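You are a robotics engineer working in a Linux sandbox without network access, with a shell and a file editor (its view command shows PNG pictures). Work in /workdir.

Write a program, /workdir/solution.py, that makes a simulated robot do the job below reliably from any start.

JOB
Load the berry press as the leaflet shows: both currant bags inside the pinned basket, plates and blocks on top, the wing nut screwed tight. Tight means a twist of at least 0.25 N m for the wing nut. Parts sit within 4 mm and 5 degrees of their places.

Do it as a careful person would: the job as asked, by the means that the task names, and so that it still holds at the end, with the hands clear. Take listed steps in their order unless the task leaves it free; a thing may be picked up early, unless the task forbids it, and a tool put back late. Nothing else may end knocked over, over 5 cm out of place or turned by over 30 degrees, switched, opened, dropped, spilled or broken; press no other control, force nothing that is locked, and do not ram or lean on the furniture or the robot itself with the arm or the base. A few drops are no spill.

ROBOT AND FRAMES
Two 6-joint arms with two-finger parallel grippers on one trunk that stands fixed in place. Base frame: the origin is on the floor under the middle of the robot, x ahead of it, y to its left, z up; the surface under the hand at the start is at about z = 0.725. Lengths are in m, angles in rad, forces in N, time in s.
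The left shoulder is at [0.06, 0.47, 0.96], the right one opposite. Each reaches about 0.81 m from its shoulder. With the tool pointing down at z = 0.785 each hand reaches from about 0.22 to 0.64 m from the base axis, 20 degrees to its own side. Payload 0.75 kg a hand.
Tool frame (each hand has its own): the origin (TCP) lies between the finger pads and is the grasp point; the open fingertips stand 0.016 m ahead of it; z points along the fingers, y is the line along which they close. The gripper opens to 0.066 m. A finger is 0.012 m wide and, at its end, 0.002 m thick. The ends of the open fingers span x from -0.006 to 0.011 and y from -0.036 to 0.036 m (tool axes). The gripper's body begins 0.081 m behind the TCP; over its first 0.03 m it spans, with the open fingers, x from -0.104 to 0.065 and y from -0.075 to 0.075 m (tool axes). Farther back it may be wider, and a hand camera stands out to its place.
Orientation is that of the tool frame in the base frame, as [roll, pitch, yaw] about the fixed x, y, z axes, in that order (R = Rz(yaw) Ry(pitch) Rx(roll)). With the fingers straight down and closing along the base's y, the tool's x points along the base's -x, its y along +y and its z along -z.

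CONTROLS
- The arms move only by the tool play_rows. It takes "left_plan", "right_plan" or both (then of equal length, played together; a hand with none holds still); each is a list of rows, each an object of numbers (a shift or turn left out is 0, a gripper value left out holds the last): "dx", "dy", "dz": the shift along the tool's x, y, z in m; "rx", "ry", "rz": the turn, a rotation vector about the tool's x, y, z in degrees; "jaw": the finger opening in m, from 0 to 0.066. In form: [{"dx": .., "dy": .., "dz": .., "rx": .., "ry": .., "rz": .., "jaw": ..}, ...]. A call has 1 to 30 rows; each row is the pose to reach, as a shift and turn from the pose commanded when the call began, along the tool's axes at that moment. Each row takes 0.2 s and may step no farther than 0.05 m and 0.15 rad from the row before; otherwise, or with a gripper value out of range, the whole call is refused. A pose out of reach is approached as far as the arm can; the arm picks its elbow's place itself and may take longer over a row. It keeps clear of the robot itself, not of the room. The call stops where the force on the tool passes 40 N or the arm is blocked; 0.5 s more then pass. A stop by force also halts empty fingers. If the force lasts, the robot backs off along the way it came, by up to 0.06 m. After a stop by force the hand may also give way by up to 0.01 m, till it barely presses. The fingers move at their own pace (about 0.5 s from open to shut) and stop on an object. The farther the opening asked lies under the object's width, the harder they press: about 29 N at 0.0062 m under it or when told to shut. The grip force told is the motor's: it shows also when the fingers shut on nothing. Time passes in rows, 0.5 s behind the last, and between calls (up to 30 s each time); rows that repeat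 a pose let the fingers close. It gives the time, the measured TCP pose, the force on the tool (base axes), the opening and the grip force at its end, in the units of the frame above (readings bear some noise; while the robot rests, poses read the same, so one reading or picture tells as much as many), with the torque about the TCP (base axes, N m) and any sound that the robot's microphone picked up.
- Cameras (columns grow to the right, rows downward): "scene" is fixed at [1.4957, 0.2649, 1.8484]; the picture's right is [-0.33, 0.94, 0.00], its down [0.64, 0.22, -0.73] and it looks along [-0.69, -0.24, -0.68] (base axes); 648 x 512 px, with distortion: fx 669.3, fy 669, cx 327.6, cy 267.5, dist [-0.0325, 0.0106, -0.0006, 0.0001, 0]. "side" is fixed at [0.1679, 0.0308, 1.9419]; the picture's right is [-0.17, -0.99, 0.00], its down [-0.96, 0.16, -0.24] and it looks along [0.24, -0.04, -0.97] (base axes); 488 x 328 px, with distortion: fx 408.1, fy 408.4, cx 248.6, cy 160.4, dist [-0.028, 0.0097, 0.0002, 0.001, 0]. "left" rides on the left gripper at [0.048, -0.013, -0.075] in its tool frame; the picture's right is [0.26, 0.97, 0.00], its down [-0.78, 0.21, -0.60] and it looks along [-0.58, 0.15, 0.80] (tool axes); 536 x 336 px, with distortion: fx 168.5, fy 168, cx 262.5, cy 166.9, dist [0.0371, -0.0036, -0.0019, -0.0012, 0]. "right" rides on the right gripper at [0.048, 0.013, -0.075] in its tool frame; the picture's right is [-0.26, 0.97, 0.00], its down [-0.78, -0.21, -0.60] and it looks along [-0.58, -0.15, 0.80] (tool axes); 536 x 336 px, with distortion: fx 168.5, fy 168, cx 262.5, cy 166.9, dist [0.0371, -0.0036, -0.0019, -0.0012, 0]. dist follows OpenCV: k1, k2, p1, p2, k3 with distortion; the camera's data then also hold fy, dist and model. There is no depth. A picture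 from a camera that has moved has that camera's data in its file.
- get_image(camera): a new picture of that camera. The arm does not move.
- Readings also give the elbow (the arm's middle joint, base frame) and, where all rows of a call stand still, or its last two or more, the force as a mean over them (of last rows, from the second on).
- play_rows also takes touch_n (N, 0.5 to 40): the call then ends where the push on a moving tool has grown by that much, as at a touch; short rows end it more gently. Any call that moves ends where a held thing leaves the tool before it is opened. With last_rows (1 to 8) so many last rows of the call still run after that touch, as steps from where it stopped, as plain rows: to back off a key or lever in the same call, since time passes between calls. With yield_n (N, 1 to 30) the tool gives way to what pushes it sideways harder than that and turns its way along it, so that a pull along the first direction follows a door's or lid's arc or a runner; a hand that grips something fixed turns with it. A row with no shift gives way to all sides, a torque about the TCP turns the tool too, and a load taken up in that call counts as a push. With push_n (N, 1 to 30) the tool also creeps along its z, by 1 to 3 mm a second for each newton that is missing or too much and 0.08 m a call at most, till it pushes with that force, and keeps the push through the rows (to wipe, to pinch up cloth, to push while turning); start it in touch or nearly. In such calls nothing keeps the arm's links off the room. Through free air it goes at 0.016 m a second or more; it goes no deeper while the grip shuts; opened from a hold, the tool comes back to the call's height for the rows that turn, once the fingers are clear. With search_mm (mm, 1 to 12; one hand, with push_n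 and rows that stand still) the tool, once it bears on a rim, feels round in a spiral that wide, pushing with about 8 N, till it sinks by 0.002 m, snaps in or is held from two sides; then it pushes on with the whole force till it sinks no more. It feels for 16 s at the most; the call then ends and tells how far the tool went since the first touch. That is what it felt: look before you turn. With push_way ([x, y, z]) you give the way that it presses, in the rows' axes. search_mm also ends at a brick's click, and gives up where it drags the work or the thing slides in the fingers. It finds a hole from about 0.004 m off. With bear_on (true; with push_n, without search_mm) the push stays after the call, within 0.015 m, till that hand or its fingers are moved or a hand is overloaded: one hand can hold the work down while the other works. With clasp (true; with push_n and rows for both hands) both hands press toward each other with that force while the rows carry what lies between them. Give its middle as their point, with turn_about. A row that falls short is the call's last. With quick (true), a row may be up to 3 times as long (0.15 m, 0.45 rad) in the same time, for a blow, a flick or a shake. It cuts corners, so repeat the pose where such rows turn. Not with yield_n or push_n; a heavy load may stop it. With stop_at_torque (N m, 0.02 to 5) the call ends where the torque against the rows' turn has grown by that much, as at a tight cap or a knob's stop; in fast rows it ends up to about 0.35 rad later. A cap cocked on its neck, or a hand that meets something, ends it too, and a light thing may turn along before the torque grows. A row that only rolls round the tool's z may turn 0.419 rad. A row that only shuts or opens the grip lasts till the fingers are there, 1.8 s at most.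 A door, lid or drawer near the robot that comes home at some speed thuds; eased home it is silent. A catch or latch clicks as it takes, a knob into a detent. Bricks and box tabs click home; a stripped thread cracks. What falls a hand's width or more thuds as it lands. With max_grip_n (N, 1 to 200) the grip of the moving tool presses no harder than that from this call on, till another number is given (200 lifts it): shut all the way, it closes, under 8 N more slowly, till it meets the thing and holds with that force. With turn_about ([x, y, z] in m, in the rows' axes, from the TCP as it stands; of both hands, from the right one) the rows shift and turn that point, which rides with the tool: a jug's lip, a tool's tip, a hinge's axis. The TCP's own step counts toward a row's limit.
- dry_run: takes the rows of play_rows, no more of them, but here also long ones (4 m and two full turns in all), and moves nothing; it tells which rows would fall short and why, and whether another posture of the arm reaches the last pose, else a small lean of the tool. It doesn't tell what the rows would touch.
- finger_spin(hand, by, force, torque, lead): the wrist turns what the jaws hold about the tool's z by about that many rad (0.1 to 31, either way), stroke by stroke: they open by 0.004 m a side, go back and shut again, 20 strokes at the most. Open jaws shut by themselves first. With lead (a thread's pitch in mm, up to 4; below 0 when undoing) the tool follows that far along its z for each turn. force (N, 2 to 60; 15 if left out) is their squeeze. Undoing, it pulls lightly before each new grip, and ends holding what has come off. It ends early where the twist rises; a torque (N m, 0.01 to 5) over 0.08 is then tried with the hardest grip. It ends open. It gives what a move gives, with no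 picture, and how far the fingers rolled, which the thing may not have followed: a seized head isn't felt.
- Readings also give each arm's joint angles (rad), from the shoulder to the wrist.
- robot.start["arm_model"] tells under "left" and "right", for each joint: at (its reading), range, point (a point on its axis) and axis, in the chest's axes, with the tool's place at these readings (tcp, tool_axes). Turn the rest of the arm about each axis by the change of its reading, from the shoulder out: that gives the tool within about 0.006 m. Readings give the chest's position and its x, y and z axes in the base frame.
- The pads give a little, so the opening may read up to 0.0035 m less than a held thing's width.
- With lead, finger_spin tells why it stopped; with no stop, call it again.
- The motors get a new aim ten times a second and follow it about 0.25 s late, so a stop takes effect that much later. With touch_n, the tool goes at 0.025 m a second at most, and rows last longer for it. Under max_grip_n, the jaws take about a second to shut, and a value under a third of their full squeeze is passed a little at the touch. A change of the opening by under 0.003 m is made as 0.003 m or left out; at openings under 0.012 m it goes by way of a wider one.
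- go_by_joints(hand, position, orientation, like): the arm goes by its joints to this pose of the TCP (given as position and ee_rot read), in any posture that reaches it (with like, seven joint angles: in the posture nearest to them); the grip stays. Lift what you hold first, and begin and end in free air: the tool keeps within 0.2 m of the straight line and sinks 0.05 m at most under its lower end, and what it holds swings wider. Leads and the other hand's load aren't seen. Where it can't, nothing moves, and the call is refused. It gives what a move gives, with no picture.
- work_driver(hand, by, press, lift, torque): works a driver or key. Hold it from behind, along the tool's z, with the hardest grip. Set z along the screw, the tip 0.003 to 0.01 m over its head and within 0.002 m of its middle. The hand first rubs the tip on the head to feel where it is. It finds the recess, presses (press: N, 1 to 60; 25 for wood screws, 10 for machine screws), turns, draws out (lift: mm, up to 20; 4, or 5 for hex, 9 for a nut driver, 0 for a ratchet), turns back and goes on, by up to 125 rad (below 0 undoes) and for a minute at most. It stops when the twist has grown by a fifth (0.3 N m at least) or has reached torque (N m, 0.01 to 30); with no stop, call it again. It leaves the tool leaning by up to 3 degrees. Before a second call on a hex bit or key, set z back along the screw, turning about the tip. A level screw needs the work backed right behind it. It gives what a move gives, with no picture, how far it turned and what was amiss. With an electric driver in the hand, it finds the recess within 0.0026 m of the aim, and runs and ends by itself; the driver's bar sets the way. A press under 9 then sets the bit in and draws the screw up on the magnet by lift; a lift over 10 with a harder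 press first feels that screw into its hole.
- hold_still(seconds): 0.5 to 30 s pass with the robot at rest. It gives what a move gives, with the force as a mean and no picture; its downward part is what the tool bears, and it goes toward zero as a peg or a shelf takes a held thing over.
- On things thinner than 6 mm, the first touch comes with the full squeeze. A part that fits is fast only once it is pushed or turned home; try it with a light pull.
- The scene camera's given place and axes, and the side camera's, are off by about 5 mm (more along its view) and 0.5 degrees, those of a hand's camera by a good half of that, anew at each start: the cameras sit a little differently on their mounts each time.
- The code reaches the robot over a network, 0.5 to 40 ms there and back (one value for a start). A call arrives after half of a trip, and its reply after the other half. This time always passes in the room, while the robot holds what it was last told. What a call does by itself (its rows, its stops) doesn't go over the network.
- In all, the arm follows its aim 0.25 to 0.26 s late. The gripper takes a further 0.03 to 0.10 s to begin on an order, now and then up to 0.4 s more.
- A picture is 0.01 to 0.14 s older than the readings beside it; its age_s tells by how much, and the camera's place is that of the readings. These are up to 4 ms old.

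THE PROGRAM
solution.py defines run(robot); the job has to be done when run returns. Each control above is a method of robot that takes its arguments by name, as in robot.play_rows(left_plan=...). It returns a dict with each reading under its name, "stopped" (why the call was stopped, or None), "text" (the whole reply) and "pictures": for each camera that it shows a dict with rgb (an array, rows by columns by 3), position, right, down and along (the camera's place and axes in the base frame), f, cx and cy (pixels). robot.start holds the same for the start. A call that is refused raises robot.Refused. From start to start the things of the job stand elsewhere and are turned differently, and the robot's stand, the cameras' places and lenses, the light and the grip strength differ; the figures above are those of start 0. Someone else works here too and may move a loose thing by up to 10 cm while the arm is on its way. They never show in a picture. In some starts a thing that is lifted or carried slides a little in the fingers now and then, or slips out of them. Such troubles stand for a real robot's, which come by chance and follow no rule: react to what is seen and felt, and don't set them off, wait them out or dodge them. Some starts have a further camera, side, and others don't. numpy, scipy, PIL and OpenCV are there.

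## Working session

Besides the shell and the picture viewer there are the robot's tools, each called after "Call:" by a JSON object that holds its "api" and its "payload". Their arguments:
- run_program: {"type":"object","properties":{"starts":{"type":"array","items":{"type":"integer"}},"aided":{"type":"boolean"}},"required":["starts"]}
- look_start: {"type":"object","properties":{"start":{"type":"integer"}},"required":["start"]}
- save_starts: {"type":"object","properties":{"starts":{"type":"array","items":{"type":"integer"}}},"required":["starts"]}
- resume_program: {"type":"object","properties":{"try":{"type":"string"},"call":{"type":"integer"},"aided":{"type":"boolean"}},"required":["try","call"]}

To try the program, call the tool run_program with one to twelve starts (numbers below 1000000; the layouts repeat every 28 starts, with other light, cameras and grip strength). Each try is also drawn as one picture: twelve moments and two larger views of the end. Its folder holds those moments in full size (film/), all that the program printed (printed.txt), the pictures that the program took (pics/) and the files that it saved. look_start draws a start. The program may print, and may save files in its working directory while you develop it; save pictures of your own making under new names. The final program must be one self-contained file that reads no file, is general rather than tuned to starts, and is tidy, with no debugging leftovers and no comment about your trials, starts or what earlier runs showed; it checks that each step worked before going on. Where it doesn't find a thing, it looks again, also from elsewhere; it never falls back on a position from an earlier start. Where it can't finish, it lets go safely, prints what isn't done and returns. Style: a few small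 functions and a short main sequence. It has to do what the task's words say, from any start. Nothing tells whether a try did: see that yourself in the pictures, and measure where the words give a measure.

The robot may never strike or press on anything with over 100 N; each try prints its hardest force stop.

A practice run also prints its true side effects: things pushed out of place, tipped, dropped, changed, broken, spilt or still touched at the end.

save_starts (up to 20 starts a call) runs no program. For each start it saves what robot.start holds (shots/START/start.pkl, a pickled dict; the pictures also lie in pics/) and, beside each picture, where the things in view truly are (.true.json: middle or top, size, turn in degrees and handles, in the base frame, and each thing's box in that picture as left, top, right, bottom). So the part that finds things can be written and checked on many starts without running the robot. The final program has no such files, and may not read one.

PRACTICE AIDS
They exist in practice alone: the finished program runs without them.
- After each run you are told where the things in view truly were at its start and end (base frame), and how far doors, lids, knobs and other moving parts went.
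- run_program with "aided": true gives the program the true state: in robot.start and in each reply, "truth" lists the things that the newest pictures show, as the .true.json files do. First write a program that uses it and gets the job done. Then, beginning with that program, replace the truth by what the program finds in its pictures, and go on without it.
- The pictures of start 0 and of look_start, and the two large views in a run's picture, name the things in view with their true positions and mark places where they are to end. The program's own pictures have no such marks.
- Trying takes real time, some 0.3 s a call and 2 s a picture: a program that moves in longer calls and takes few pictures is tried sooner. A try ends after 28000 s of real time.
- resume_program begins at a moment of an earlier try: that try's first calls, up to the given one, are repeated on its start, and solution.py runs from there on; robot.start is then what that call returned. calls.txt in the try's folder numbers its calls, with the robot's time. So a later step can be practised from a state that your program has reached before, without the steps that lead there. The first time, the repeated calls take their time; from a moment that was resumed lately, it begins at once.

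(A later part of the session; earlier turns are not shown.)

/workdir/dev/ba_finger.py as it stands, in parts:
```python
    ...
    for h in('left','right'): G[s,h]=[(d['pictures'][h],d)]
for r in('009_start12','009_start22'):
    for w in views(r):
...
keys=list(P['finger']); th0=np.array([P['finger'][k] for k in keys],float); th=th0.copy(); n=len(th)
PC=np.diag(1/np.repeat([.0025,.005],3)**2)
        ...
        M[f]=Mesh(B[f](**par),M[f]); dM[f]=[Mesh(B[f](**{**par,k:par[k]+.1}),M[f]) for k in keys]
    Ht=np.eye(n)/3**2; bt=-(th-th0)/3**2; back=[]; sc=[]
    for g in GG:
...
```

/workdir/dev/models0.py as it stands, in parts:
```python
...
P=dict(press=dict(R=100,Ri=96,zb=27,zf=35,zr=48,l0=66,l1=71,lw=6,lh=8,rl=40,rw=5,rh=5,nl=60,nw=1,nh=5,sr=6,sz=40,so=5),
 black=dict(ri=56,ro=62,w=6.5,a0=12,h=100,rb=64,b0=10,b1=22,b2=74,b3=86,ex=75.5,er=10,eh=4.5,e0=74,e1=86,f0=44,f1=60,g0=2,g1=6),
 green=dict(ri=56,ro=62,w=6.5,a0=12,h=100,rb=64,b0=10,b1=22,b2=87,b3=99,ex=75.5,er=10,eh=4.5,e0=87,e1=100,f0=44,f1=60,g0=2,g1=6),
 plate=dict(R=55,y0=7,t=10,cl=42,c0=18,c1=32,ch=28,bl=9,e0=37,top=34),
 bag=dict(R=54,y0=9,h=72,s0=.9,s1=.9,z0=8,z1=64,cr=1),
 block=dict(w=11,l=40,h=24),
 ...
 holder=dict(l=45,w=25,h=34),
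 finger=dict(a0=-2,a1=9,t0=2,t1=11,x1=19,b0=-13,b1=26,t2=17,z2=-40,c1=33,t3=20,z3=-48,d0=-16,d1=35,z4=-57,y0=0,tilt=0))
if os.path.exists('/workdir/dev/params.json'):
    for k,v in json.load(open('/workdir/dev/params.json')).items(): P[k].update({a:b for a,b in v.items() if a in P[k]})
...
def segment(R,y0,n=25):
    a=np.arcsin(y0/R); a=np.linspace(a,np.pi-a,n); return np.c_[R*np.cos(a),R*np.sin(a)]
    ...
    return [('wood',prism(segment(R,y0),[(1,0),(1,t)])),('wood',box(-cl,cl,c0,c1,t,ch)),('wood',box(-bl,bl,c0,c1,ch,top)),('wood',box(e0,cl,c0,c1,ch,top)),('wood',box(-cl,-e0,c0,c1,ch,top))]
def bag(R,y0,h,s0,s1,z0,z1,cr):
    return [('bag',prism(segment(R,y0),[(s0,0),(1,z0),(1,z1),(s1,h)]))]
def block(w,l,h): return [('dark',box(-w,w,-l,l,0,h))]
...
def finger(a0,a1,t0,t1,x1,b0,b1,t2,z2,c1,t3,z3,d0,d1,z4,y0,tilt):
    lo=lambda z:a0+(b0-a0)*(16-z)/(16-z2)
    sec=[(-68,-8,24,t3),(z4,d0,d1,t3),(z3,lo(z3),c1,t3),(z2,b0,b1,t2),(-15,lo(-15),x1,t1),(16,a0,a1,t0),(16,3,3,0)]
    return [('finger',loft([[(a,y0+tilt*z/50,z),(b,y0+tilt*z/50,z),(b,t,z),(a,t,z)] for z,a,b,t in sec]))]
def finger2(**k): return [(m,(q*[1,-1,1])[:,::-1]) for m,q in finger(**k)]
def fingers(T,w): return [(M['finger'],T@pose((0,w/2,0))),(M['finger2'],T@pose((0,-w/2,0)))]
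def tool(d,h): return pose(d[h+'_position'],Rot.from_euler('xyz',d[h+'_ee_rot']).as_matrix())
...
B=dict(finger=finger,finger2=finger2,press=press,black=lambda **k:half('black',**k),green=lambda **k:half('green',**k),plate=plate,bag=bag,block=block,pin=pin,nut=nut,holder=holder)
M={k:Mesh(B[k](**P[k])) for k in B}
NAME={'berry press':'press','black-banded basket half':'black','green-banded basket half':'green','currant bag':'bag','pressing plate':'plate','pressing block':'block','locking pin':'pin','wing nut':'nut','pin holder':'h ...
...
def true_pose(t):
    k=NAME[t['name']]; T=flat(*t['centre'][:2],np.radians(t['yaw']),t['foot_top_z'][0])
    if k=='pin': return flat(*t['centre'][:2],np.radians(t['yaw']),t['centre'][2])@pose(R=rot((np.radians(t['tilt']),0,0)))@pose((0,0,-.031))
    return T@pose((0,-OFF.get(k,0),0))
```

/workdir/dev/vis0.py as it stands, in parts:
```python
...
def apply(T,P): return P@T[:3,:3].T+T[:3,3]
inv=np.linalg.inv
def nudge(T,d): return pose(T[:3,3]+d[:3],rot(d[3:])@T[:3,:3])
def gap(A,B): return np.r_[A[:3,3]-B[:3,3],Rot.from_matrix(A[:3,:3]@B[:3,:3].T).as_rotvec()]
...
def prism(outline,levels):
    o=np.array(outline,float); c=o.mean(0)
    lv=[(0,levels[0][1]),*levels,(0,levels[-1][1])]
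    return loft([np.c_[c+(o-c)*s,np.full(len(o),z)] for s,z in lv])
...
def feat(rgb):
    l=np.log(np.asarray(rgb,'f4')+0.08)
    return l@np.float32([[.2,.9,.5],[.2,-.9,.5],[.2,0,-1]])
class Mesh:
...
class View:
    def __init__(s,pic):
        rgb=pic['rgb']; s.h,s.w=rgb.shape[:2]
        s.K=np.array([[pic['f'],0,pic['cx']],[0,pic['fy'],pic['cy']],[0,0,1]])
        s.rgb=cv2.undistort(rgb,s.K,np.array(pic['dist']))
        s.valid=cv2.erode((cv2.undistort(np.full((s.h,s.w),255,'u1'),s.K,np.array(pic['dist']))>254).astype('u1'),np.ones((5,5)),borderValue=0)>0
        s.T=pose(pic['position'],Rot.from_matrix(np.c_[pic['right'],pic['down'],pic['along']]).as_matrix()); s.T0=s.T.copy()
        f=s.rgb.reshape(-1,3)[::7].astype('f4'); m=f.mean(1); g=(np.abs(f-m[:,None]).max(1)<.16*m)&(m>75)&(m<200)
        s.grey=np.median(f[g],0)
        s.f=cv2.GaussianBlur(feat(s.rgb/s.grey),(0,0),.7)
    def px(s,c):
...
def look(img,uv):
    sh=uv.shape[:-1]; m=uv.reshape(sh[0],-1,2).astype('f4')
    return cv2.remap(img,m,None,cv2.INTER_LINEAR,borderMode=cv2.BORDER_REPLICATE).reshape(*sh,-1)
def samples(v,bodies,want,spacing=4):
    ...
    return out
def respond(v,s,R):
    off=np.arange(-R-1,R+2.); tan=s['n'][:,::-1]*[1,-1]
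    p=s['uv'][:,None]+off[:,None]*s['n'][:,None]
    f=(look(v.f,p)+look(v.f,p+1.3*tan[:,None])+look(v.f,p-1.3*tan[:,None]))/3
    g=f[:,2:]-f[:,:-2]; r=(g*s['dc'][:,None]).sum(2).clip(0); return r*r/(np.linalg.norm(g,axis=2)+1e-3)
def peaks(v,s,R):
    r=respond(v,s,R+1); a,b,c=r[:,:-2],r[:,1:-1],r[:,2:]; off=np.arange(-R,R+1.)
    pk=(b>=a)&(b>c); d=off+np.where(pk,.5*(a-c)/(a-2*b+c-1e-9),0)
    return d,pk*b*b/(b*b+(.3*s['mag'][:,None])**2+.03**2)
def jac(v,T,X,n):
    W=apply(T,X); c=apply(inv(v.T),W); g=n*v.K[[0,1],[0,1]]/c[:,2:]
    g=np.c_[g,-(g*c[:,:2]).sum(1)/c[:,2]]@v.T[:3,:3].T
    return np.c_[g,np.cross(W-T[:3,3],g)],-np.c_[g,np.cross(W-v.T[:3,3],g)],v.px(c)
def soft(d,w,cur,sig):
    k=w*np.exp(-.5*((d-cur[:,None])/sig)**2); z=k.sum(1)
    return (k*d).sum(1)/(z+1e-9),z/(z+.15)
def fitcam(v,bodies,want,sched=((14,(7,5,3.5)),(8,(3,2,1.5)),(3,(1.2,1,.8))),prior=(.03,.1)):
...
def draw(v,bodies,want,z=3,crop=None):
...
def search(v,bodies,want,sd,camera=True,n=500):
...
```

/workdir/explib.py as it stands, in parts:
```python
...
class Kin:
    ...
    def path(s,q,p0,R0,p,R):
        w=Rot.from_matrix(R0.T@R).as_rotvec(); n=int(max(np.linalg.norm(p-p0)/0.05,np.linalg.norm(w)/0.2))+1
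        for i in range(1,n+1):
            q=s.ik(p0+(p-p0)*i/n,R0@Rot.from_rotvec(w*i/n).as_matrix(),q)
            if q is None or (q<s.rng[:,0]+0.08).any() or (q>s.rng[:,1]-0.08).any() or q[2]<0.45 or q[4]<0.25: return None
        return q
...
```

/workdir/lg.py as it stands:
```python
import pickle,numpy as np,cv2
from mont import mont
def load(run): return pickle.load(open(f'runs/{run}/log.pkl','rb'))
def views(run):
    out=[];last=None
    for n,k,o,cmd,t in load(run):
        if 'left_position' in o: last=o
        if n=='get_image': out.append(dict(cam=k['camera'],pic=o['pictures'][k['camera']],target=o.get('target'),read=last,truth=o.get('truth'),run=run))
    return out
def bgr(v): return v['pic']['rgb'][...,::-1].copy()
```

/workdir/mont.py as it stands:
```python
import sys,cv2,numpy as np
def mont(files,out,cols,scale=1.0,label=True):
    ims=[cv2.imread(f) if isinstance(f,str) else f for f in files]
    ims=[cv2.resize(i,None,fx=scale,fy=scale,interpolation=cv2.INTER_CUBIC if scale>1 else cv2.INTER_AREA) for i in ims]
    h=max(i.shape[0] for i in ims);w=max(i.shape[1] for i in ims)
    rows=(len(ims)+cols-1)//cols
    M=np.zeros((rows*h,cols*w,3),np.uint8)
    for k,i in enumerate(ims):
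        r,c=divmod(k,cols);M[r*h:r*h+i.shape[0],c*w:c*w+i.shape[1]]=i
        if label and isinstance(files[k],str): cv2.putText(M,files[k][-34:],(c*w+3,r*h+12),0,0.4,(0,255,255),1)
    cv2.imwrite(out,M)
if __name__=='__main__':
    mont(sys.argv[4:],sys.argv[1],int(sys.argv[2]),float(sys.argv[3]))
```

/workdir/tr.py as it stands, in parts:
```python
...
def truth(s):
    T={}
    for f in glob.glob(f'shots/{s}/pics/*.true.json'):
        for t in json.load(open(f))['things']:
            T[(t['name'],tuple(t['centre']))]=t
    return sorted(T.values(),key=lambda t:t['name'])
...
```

View /workdir/v/a.png

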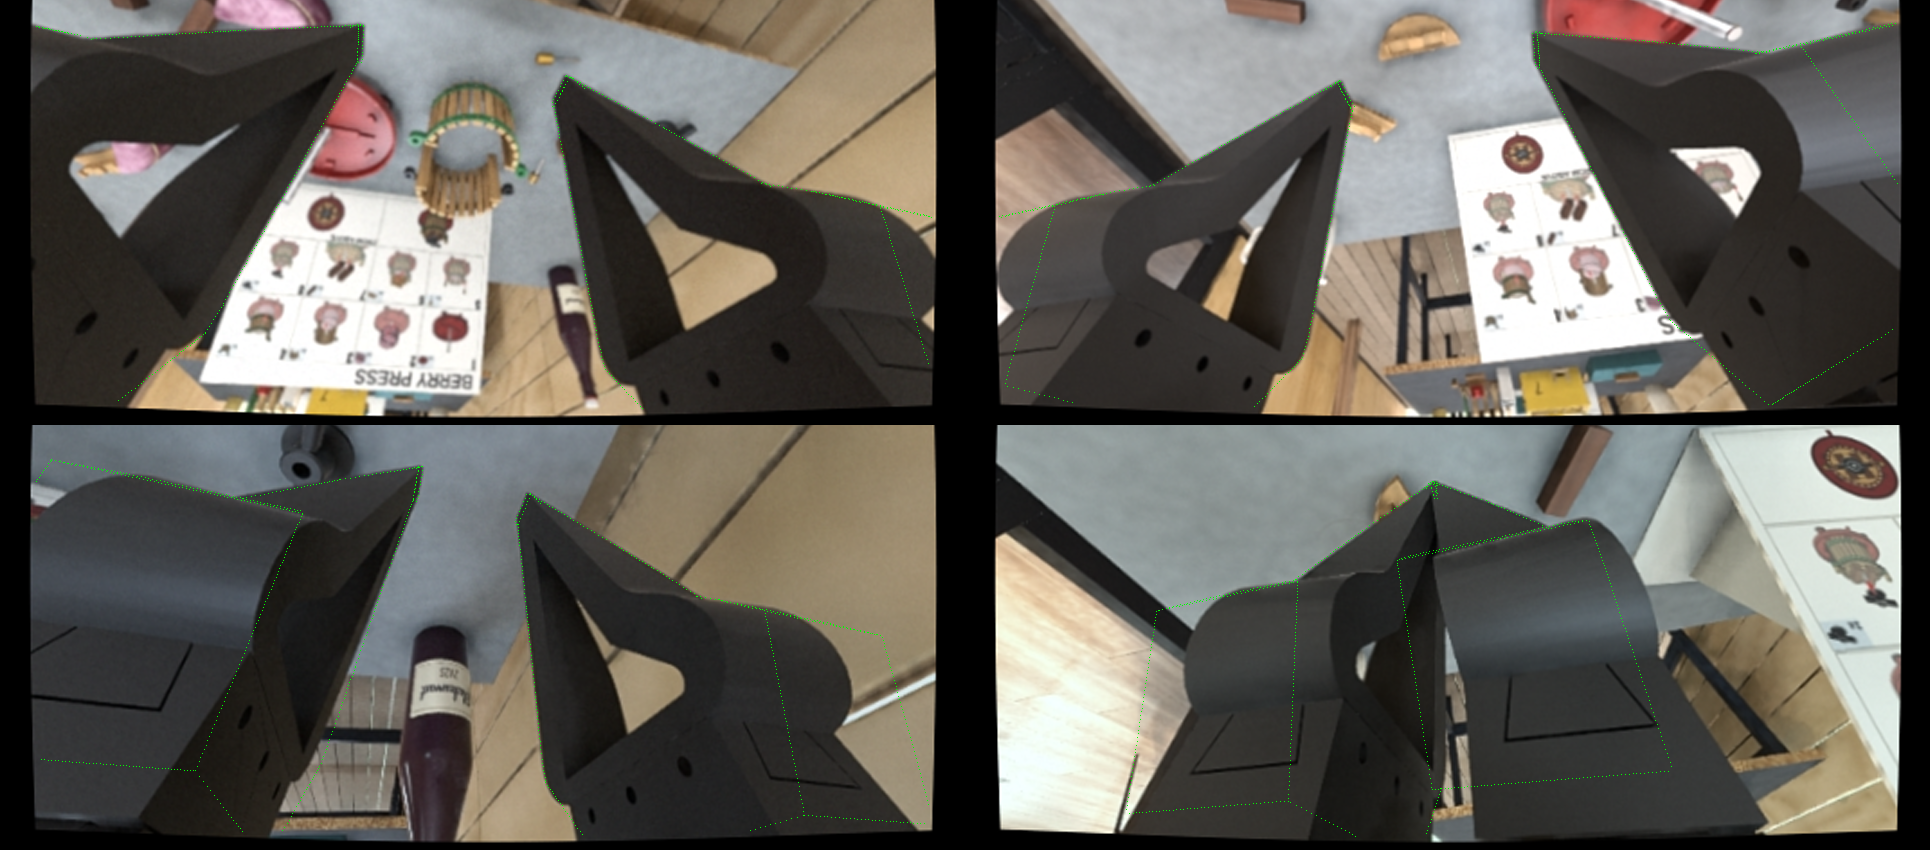

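```bash
cd /workdir; sed -i 's/\[(a,y0+tilt\*z\/50,z),(b,y0+tilt\*z\/50,z),(b,t,z),(a,t,z)\]/[(a,y0+tilt*(16-z)\/70,z),(b,y0+tilt*(16-z)\/70,z),(b,t+y0,z),(a,t+y0,z)]/' dev/models0.py; rm dev/params.json
sed -i 's/Ht=np.eye(n)\/3\*\*2; bt=-(th-th0)\/3\*\*2/pw=np.array([{"y0":.02,"t0":.03,"tilt":.1}.get(k,2.) for k in keys])**-2; Ht=np.diag(pw); bt=-(th-th0)*pw/' dev/ba_finger.py; sed -i 's/y0=0,tilt=0/y0=0.2,tilt=1/; s/t0=2,t1=11/t0=1.2,t1=12/' dev/models0.py; python3 dev/ba_finger.py | tail -4
cat > dev/init_views.py <<'E'
import sys; sys.path[:0]=['/workdir','/workdir/dev']
from models0 import *; from tr import *; from mont import mont
from lg import views
import pickle,time
out=[]; ims=[]
def mount(v,Tt,w):
    W=v.T.copy(); v.T0=inv(Tt)@v.T; v.T=v.T0.copy(); fitcam(v,fingers(np.eye(4),w),[0,1],prior=(.0025,.004)); m=v.T; v.T=v.T0=W; return m
for r in('005_start1','005_start5','006_start9','009_start12','009_start22'):
    s=int(r.split('start')[1]); V=[w for w in views(r) if w['cam'] in('left','right') and w['target']['name'] not in('other','finger')]
    T=[t for t in truth(s) if t['name'] in NAME]
    if r=='005_start1': T=[t for t in T if 'green' not in t['name']]
    mt={}
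    for h in('left','right'):
        L=[mount(View(w['pic']),tool(w['read'],h),w['read'][h+'_width']) for w in V if w['cam']==h][:12]
        if L: mt[h]=nudge(L[0],np.median([gap(x,L[0]) for x in L],0)); print(r,h,(np.std([gap(x,mt[h]) for x in L],0)*np.repeat([1000,57.3],3)).round(2))
    for w in V:
        v=View(w['pic']); h=w['cam']; Tt=tool(w['read'],h); v.T0=Tt@mt[h]; v.T=v.T0.copy(); t0=time.time()
        obj=[(M[NAME[t['name']]],true_pose(t)) for t in T]; bod=lambda:obj+fingers(v.T@inv(mt[h]),w['read'][h+'_width'])
        d=search(v,bod(),range(len(obj)),np.repeat([.006,.05],3),n=1000); v.T=nudge(v.T,d)
        for sch in(((8,(4,3,2)),),((5,(2,1.5)),),((3,(1.2,1)),)): sc=fitcam(v,bod(),range(len(obj)),sch)
        out.append(dict(run=r,s=s,h=h,pic=w['pic'],read=w['read'],T=v.T,T0=v.T0,mount=mt[h],sc=sc,things=T,name=w['target']['name']))
        if len(out)%24==0: ims.append(draw(v,bod(),range(len(obj)),1.2)[:300])
    print(r,np.percentile([o['sc'] for o in out if o['run']==r],[5,25,50,75]).round(2),time.time()-t0)
pickle.dump(out,open('dev/views.pkl','wb')); mont(ims,'v/a.png',3)
E
time python3 dev/init_views.py
```

```text
8 0.522
{'a0': -1.0, 'a1': 9.0, 't0': 1.2, 't1': 11.9, 'x1': 16.2, 'b0': -13.6, 'b1': 21.0, 't2': 21.3, 'z2': -38.3, 'c1': 32.6, 't3': 17.9, 'z3': -52.6, 'd0': -15.8, 'd1': 35.9, 'z4': -57.2, 'y0': 0.2, 'tilt': 2.0}
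left [ 0.25  1.78 -0.2   0.12 -0.    0.08] [1.87 1.6  2.38 0.12 0.17 0.14]
right [-0.03 -1.09  0.17 -0.24 -0.   -0.05] [1.93 1.84 2.38 0.13 0.16 0.18]
005_start1 left [0.24 0.24 0.37 0.13 0.1  0.1 ]
005_start1 right [0.55 0.17 0.78 0.14 0.08 0.17]
005_start1 [0.47 0.52 0.56 0.62] 0.17036795616149902
005_start5 left [0.15 0.27 0.65 0.15 0.12 0.1 ]
005_start5 right [1.34 1.43 1.39 0.17 0.17 0.25]
005_start5 [0.48 0.51 0.58 0.63] 0.1455225944519043
006_start9 right [0.03 0.13 0.05 0.06 0.03 0.05]
006_start9 [0.44 0.49 0.5  0.58] 0.14918303489685059
009_start12 left [0.06 0.17 0.29 0.1  0.11 0.07]
009_start12 right [0.11 0.23 0.14 0.12 0.11 0.07]
009_start12 [0.41 0.5  0.57 0.6 ] 0.1574416160583496
009_start22 left [0.08 0.21 0.12 0.1  0.05 0.08]
009_start22 right [0.15 0.16 0.18 0.11 0.09 0.07]
009_start22 [0.47 0.56 0.6  0.65] 0.1651439666748047
real	1m6.138s
user	1m5.609s
sys	0m5.906s
```

View /workdir/v/a.png

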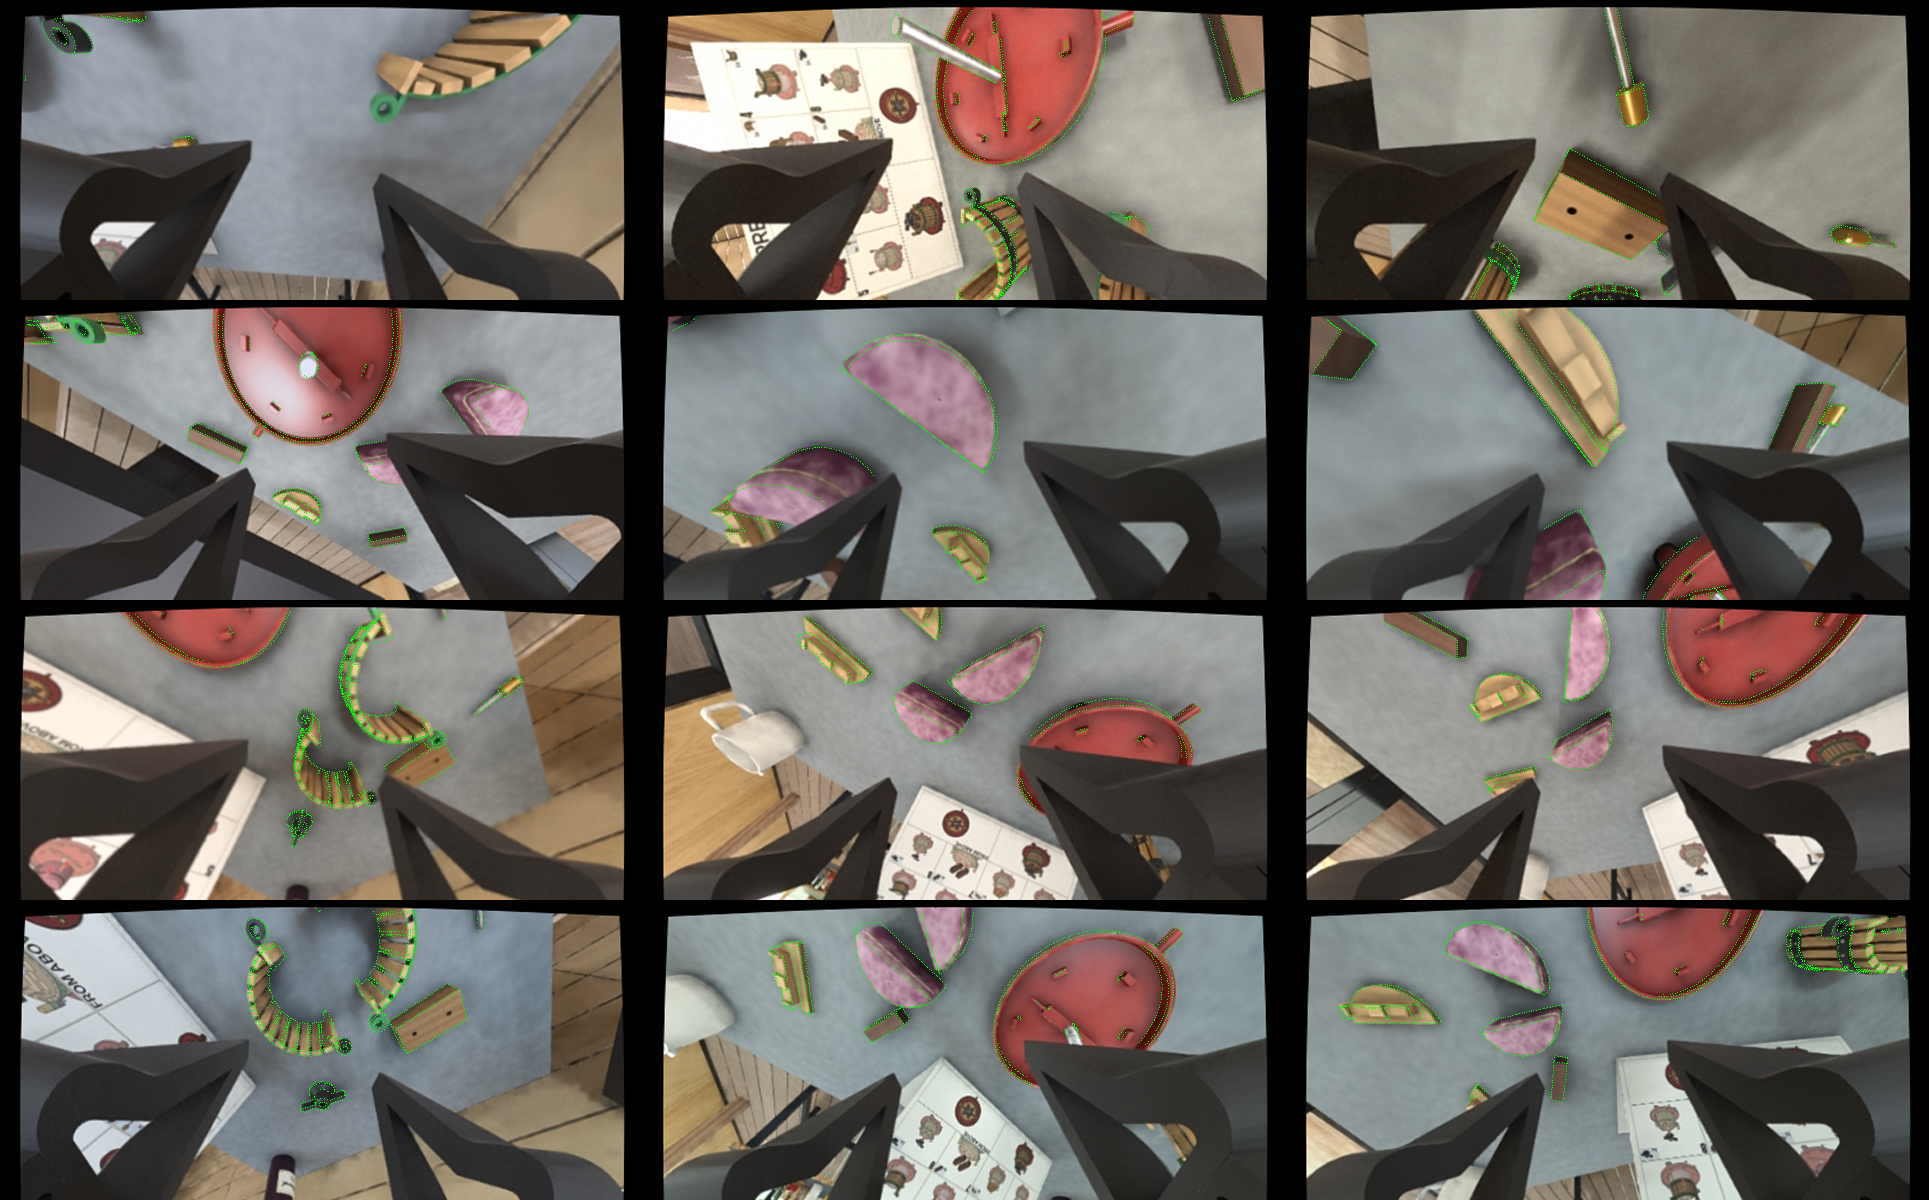

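```bash
cd /workdir; python3 - <<'E'
s=open('dev/vis0.py').read()
a=s.index('def respond'); b=s.index('def jac')
s=s[:a]+'''def peaks(v,s,R):
    off=np.arange(-R-2,R+3.); tan=1.3*s['n'][:,None,::-1]*[1,-1]
    p=s['uv'][:,None]+off[:,None]*s['n'][:,None]
    def slope(img):
        f=(look(img,p)+look(img,p+tan)+look(img,p-tan))/3
        return f[:,2:]-f[:,:-2]
    g=slope(v.f); r=(g*s['dc'][:,None]).sum(2).clip(0)**2/(np.linalg.norm(g,axis=2)+1e-3); r1=r[:,1:-1]
    w=((r1>=r[:,:-2])&(r1>r[:,2:]))*r1**2/(r1**2+(.3*s['mag'][:,None])**2+.03**2)
    g=slope(v.lin); a,b,c=[(x*g[:,1:-1]).sum(2) for x in(g[:,:-2],g[:,1:-1],g[:,2:])]
    return off[2:-2]+(.5*(c-a)/(2*b-a-c).clip(1e-6)).clip(-1,1),w
'''+s[b:]
s=s.replace("s.f=cv2.GaussianBlur(feat(s.rgb/s.grey),(0,0),.7)","s.lin=cv2.GaussianBlur(s.rgb/s.grey,(0,0),.7); s.f=feat(s.lin)")
open('dev/vis0.py','w').write(s)
s=open('dev/models0.py').read()
s=s.replace("bag=dict(R=54,y0=9,h=72,s0=.9,s1=.9,z0=8,z1=64,cr=1)","bag=dict(R=54,y0=9,h=72,s0=94,s1=90,s2=99,z0=8,z1=58,z2=68,s3=97,sx=53)")
s=s.replace("""def bag(R,y0,h,s0,s1,z0,z1,cr):
    return [('bag',prism(segment(R,y0),[(s0,0),(1,z0),(1,z1),(s1,h)]))]""","""def bag(R,y0,h,s0,s1,s2,s3,z0,z1,z2,sx):
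    o=segment(R,y0); o[:,0]*=sx/o[0,0]
    return [('bag',prism(o,[(s0/100,0),(1,z0),(s2/100,z1),(s3/100,z2),(s1/100,h)]))]""")
open('dev/models0.py','w').write(s)
E
cat > dev/ba.py <<'E'
import sys; sys.path[:0]=['/workdir','/workdir/dev']
from models0 import *; from tr import *; from mont import mont
import pickle
D=pickle.load(open('dev/views.pkl','rb'))
names=[k for k in B if 'finger' not in k]; keys=[(m,k) for m in names for k in P[m]]; n=len(keys)
th0=np.array([P[m][k] for m,k in keys],float); th=th0.copy()
sd=np.array([{('pin','h1'):.05,('black','h'):.1,('green','h'):.1,('block','l'):.2,('holder','l'):.2,('press','R'):.2}.get(k,2.) for k in keys])
try: inst=pickle.load(open('dev/inst.pkl','rb'))
except: inst={}
for o in D:
    for t in o['things']: inst.setdefault((o['s'],t['name'],tuple(t['centre'])),[true_pose(t),true_pose(t)])
ik={k:n+3*i for i,k in enumerate(inst)}; N=n+3*len(inst); PC=np.diag(1/np.repeat([.02,.1],3)**2); ax=[0,1,5]
def bodies(o): return [(M[NAME[t['name']]],inst[o['s'],t['name'],tuple(t['centre'])][0]) for t in o['things']]+fingers(o['T']@inv(o['mount']),o['read'][o['h']+'_width'])
for it,(R,sig) in enumerate(eval(sys.argv[1])):
    dM={}
    for m in names:
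        par={k:x for (mm,k),x in zip(keys,th) if mm==m}; P[m].update(par); M[m]=Mesh(B[m](**par),M[m])
        dM[m]=[(keys.index((m,k)),Mesh(B[m](**{**par,k:par[k]+.1}),M[m])) for k in par]
    Ht=np.zeros((N,N)); bt=np.zeros(N); Ht[:n,:n]=np.diag(sd**-2.); bt[:n]=-(th-th0)/sd**2; back=[]; sc=[]
    for k,i in ik.items():
        w=np.array([.0006,.0006,.006])**-2; Ht[i:i+3,i:i+3]=np.diag(w); bt[i:i+3]=-w*gap(*inst[k])[ax]
    for o in D:
        v=View(o['pic']); v.T=o['T']; bod=bodies(o); Js=[];Z=[];Rs=[]
        for t,(m,T),s in zip(o['things'],bod,samples(v,bod,range(len(bod)-2),3)):
            if len(s['e'])<5: continue
            d,w=peaks(v,s,R); Jo,Jc,uv=jac(v,T,s['X'],s['n']); mm,z=soft(d,w,0*d[:,0],sig); sc.append(z.mean())
            J=np.zeros((len(z),6+N)); J[:,:6]=Jc; i=6+ik[o['s'],t['name'],tuple(t['centre'])]; J[:,i:i+3]=Jo[:,ax]; g=Jo[:,:3]@T[:3,:3]
            for j,q in dM[NAME[t['name']]]: J[:,6+j]=((q.a[s['e']]+s['t']*(q.b[s['e']]-q.a[s['e']])-s['X'])*g).sum(1)/.1
            dist=np.linalg.norm(apply(T,s['X'])-v.T[:3,3],axis=1)
            Js.append(J);Z.append(z/sig**2/8*np.minimum(1,(.18/dist)**2));Rs.append(mm)
        if not Js: back.append(None); continue
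        J=np.concatenate(Js);z=np.concatenate(Z); H=(J.T*z)@J; b=J.T@(z*np.concatenate(Rs)); H[:6,:6]+=PC; b[:6]-=PC@gap(o['T'],o['T0']); o['H']=H[:6,:6]
        A=inv(H[:6,:6]); Ht+=H[6:,6:]-H[6:,:6]@A@H[:6,6:]; bt+=b[6:]-H[6:,:6]@A@b[:6]; back.append((A,H[:6,6:],b[:6]))
    dt=np.linalg.solve(Ht,bt)*1.3; th+=dt[:n]
    for k,i in ik.items(): d=np.zeros(6); d[ax]=dt[i:i+3]; inst[k][0]=nudge(inst[k][0],d)
    for o,x in zip(D,back):
        if x: o['T']=nudge(o['T'],x[0]@(1.3*x[2]-x[1]@dt))
    print(it,np.mean(sc).round(3),np.abs(dt[:n]).max().round(2),flush=True)
js=json.load(open('dev/params.json'))
for m in names:
    js[m]={k:round(x,2) for (mm,k),x in zip(keys,th) if mm==m}; print(m,{k:round(float(x),1) for k,x in js[m].items()})
json.dump(js,open('dev/params.json','w')); pickle.dump(D,open('dev/views.pkl','wb')); pickle.dump(inst,open('dev/inst.pkl','wb'))
E
cat > dev/show.py <<'E'
import sys; sys.path[:0]=['/workdir','/workdir/dev']
from models0 import *; from mont import mont
import pickle
D=pickle.load(open('dev/views.pkl','rb')); inst=pickle.load(open('dev/inst.pkl','rb'))
def bodies(o): return [(M[NAME[t['name']]],inst[o['s'],t['name'],tuple(t['centre'])][0]) for t in o['things']]+fingers(o['T']@inv(o['mount']),o['read'][o['h']+'_width'])
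if __name__=='__main__':
  ims=[]
  for a in sys.argv[1:]:
    nm,idx=a.split(':'); L=[o for o in D if NAME.get(o['name'])==nm]
    for i in eval(idx+','):
        o=L[i]; v=View(o['pic']); v.T=o['T']; b=bodies(o)
        k=min((k for k,t in enumerate(o['things']) if NAME[t['name']]==nm),key=lambda k:np.linalg.norm(b[k][1][:3,3]-v.T[:3,3]))
        ims.append(draw(v,b,[k],3.2,(640,480)))
  mont(ims,'v/a.png',3)
E
export OMP_NUM_THREADS=1 OPENBLAS_NUM_THREADS=1; python3 dev/ba_finger.py | tail -3; time python3 dev/ba.py "[(8,4),(8,3),(6,2),(6,2),(5,1.5),(4,1.2),(3,1),(3,1),(3,.8),(3,.8)]"; python3 dev/show.py press:1,2,10 black:0,2,6 green:0,4,8
```

```text
{'a0': -1.7, 'a1': 8.7, 't0': 1.2, 't1': 12.1, 'x1': 15.7, 'b0': -15.6, 'b1': 20.5, 't2': 22.2, 'z2': -39.0, 'c1': 32.4, 't3': 18.5, 'z3': -53.2, 'd0': -18.0, 'd1': 35.5, 'z4': -57.3, 'y0': 0.2, 'tilt': 3.0}
left [ 0.25  1.52 -0.65  0.11  0.01  0.09] [2.23 1.65 2.41 0.11 0.22 0.12]
right [-0.01 -0.76 -0.12 -0.21 -0.02 -0.09] [2.3  1.87 2.43 0.11 0.18 0.13]
0 0.741 3.76
1 0.738 1.66
2 0.713 1.1
3 0.716 0.47
4 0.692 0.61
5 0.672 0.83
6 0.654 0.67
7 0.654 1.0
8 0.624 0.38
9 0.623 0.65
press {'R': 99.6, 'Ri': 95.9, 'zb': 30.2, 'zf': 31.9, 'zr': 47.8, 'l0': 68.0, 'l1': 74.5, 'lw': 6.7, 'lh': 10.1, 'rl': 43.7, 'rw': 6.2, 'rh': 8.6, 'nl': 61.4, 'nw': 0.2, 'nh': 6.5, 'sr': 5.6, 'sz': 33.2, 'so': 5.7}
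black {'ri': 56.9, 'ro': 63.3, 'w': 6.1, 'a0': 11.7, 'h': 99.9, 'rb': 65.2, 'b0': 11.9, 'b1': 25.2, 'b2': 71.9, 'b3': 85.0, 'ex': 76.9, 'er': 8.5, 'eh': 4.0, 'e0': 72.4, 'e1': 84.0, 'f0': 48.1, 'f1': 64.8, 'g0': 2.0, 'g1': 6.4}
green {'ri': 56.9, 'ro': 63.1, 'w': 6.7, 'a0': 11.8, 'h': 99.9, 'rb': 65.3, 'b0': 12.1, 'b1': 25.2, 'b2': 86.0, 'b3': 98.9, 'ex': 76.9, 'er': 8.6, 'eh': 3.6, 'e0': 86.5, 'e1': 97.9, 'f0': 48.2, 'f1': 64.9, 'g0': 2.0, 'g1': 6.3}
plate {'R': 55.1, 'y0': 7.3, 't': 11.3, 'cl': 37.9, 'c0': 21.9, 'c1': 35.6, 'ch': 27.6, 'bl': 8.8, 'e0': 33.2, 'top': 33.5}
bag {'R': 53.9, 'y0': 9.1, 'h': 67.8, 's0': 92.5, 's1': 95.2, 's2': 97.3, 'z0': 7.8, 'z1': 57.8, 'z2': 68.0, 's3': 95.9, 'sx': 52.0}
block {'w': 11.0, 'l': 39.9, 'h': 23.6}
pin {'r': 7.7, 'h0': 40.6, 'h1': 62.0, 'sr': 1.2, 'tz': 5.9, 'tr': 1.0, 'ch': 1.7}
nut {'R': 27.1, 'z0': 6.1, 'r1': 16.8, 'z1': 11.0, 'r2': 15.1, 'z2': 37.1, 'r3': 13.3, 'top': 39.2, 'hole': 6.3, 'wl': 44.4, 'ww': 4.1, 'w0': 21.4, 'w1': 35.7}
holder {'l': 44.9, 'w': 25.0, 'h': 33.9}
real	1m25.361s
user	1m27.631s
sys	0m5.715s
Traceback (most recent call last):
  File "/workdir/dev/show.py", line 12, in <module>
    k=min((k for k,t in enumerate(o['things']) if NAME[t['name']]==nm),key=lambda k:np.linalg.norm(b[k][1][:3,3]-v.T[:3,3]))
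ValueError: min() iterable argument is empty
```

View /workdir/v/a.png

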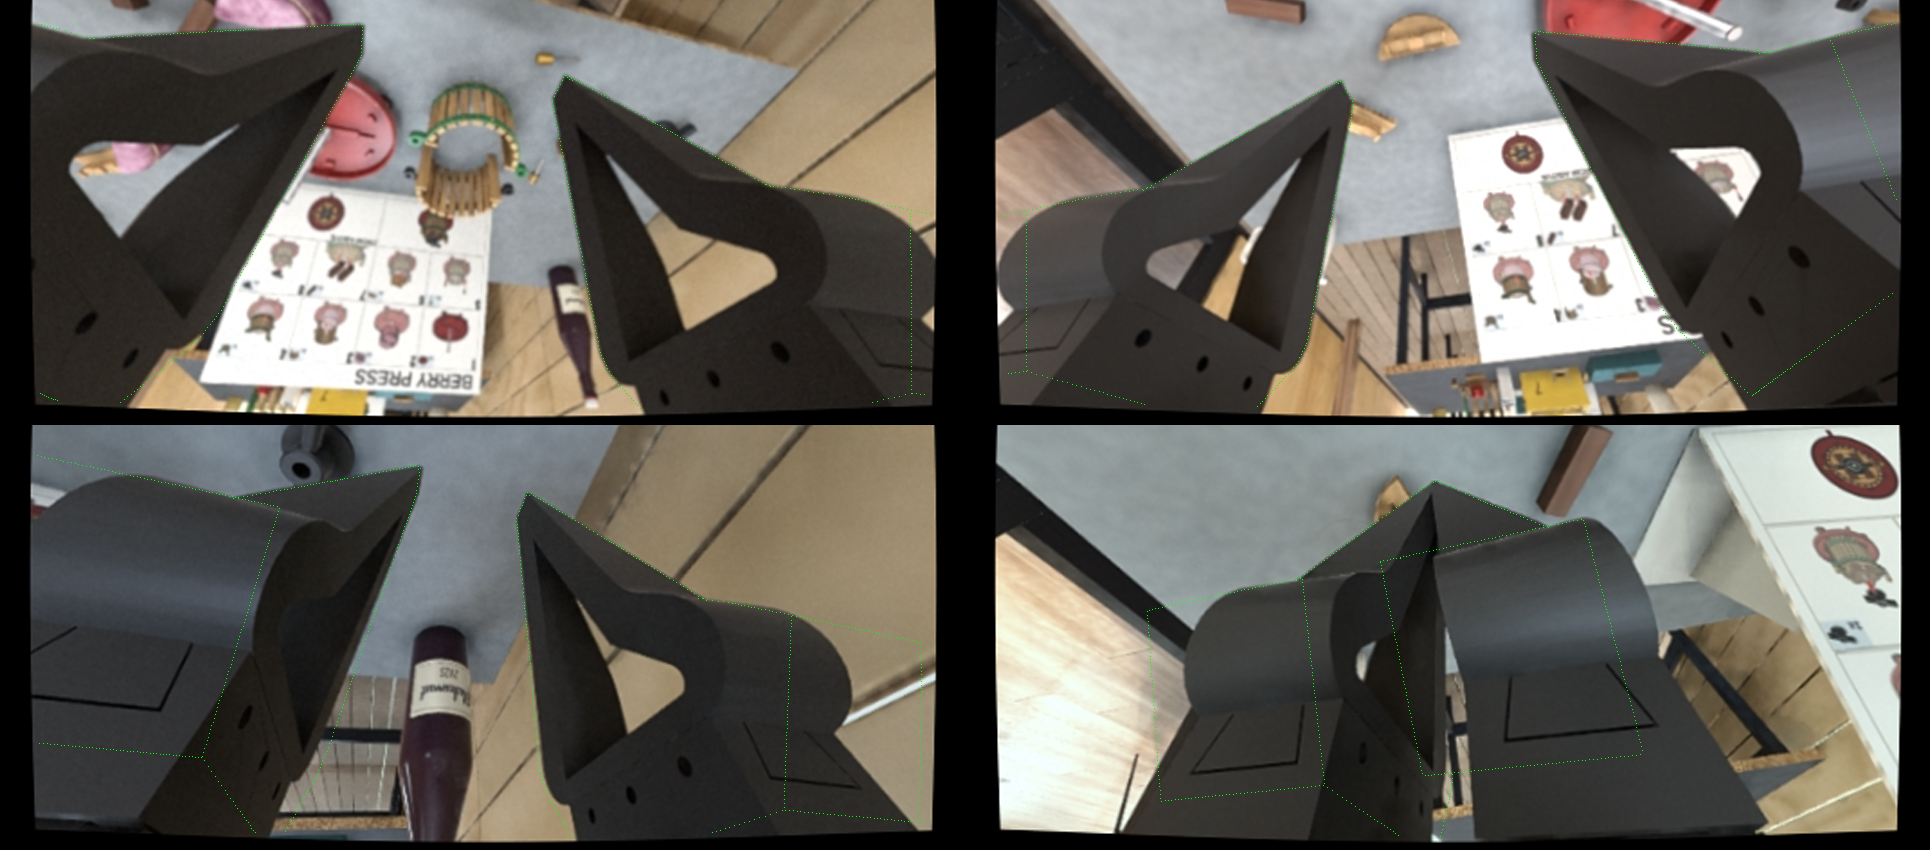

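```bash
cd /workdir; python3 dev/show.py press:1,2,10 black:0,2,6 green:9,12,16
```

```text
(no output)
```

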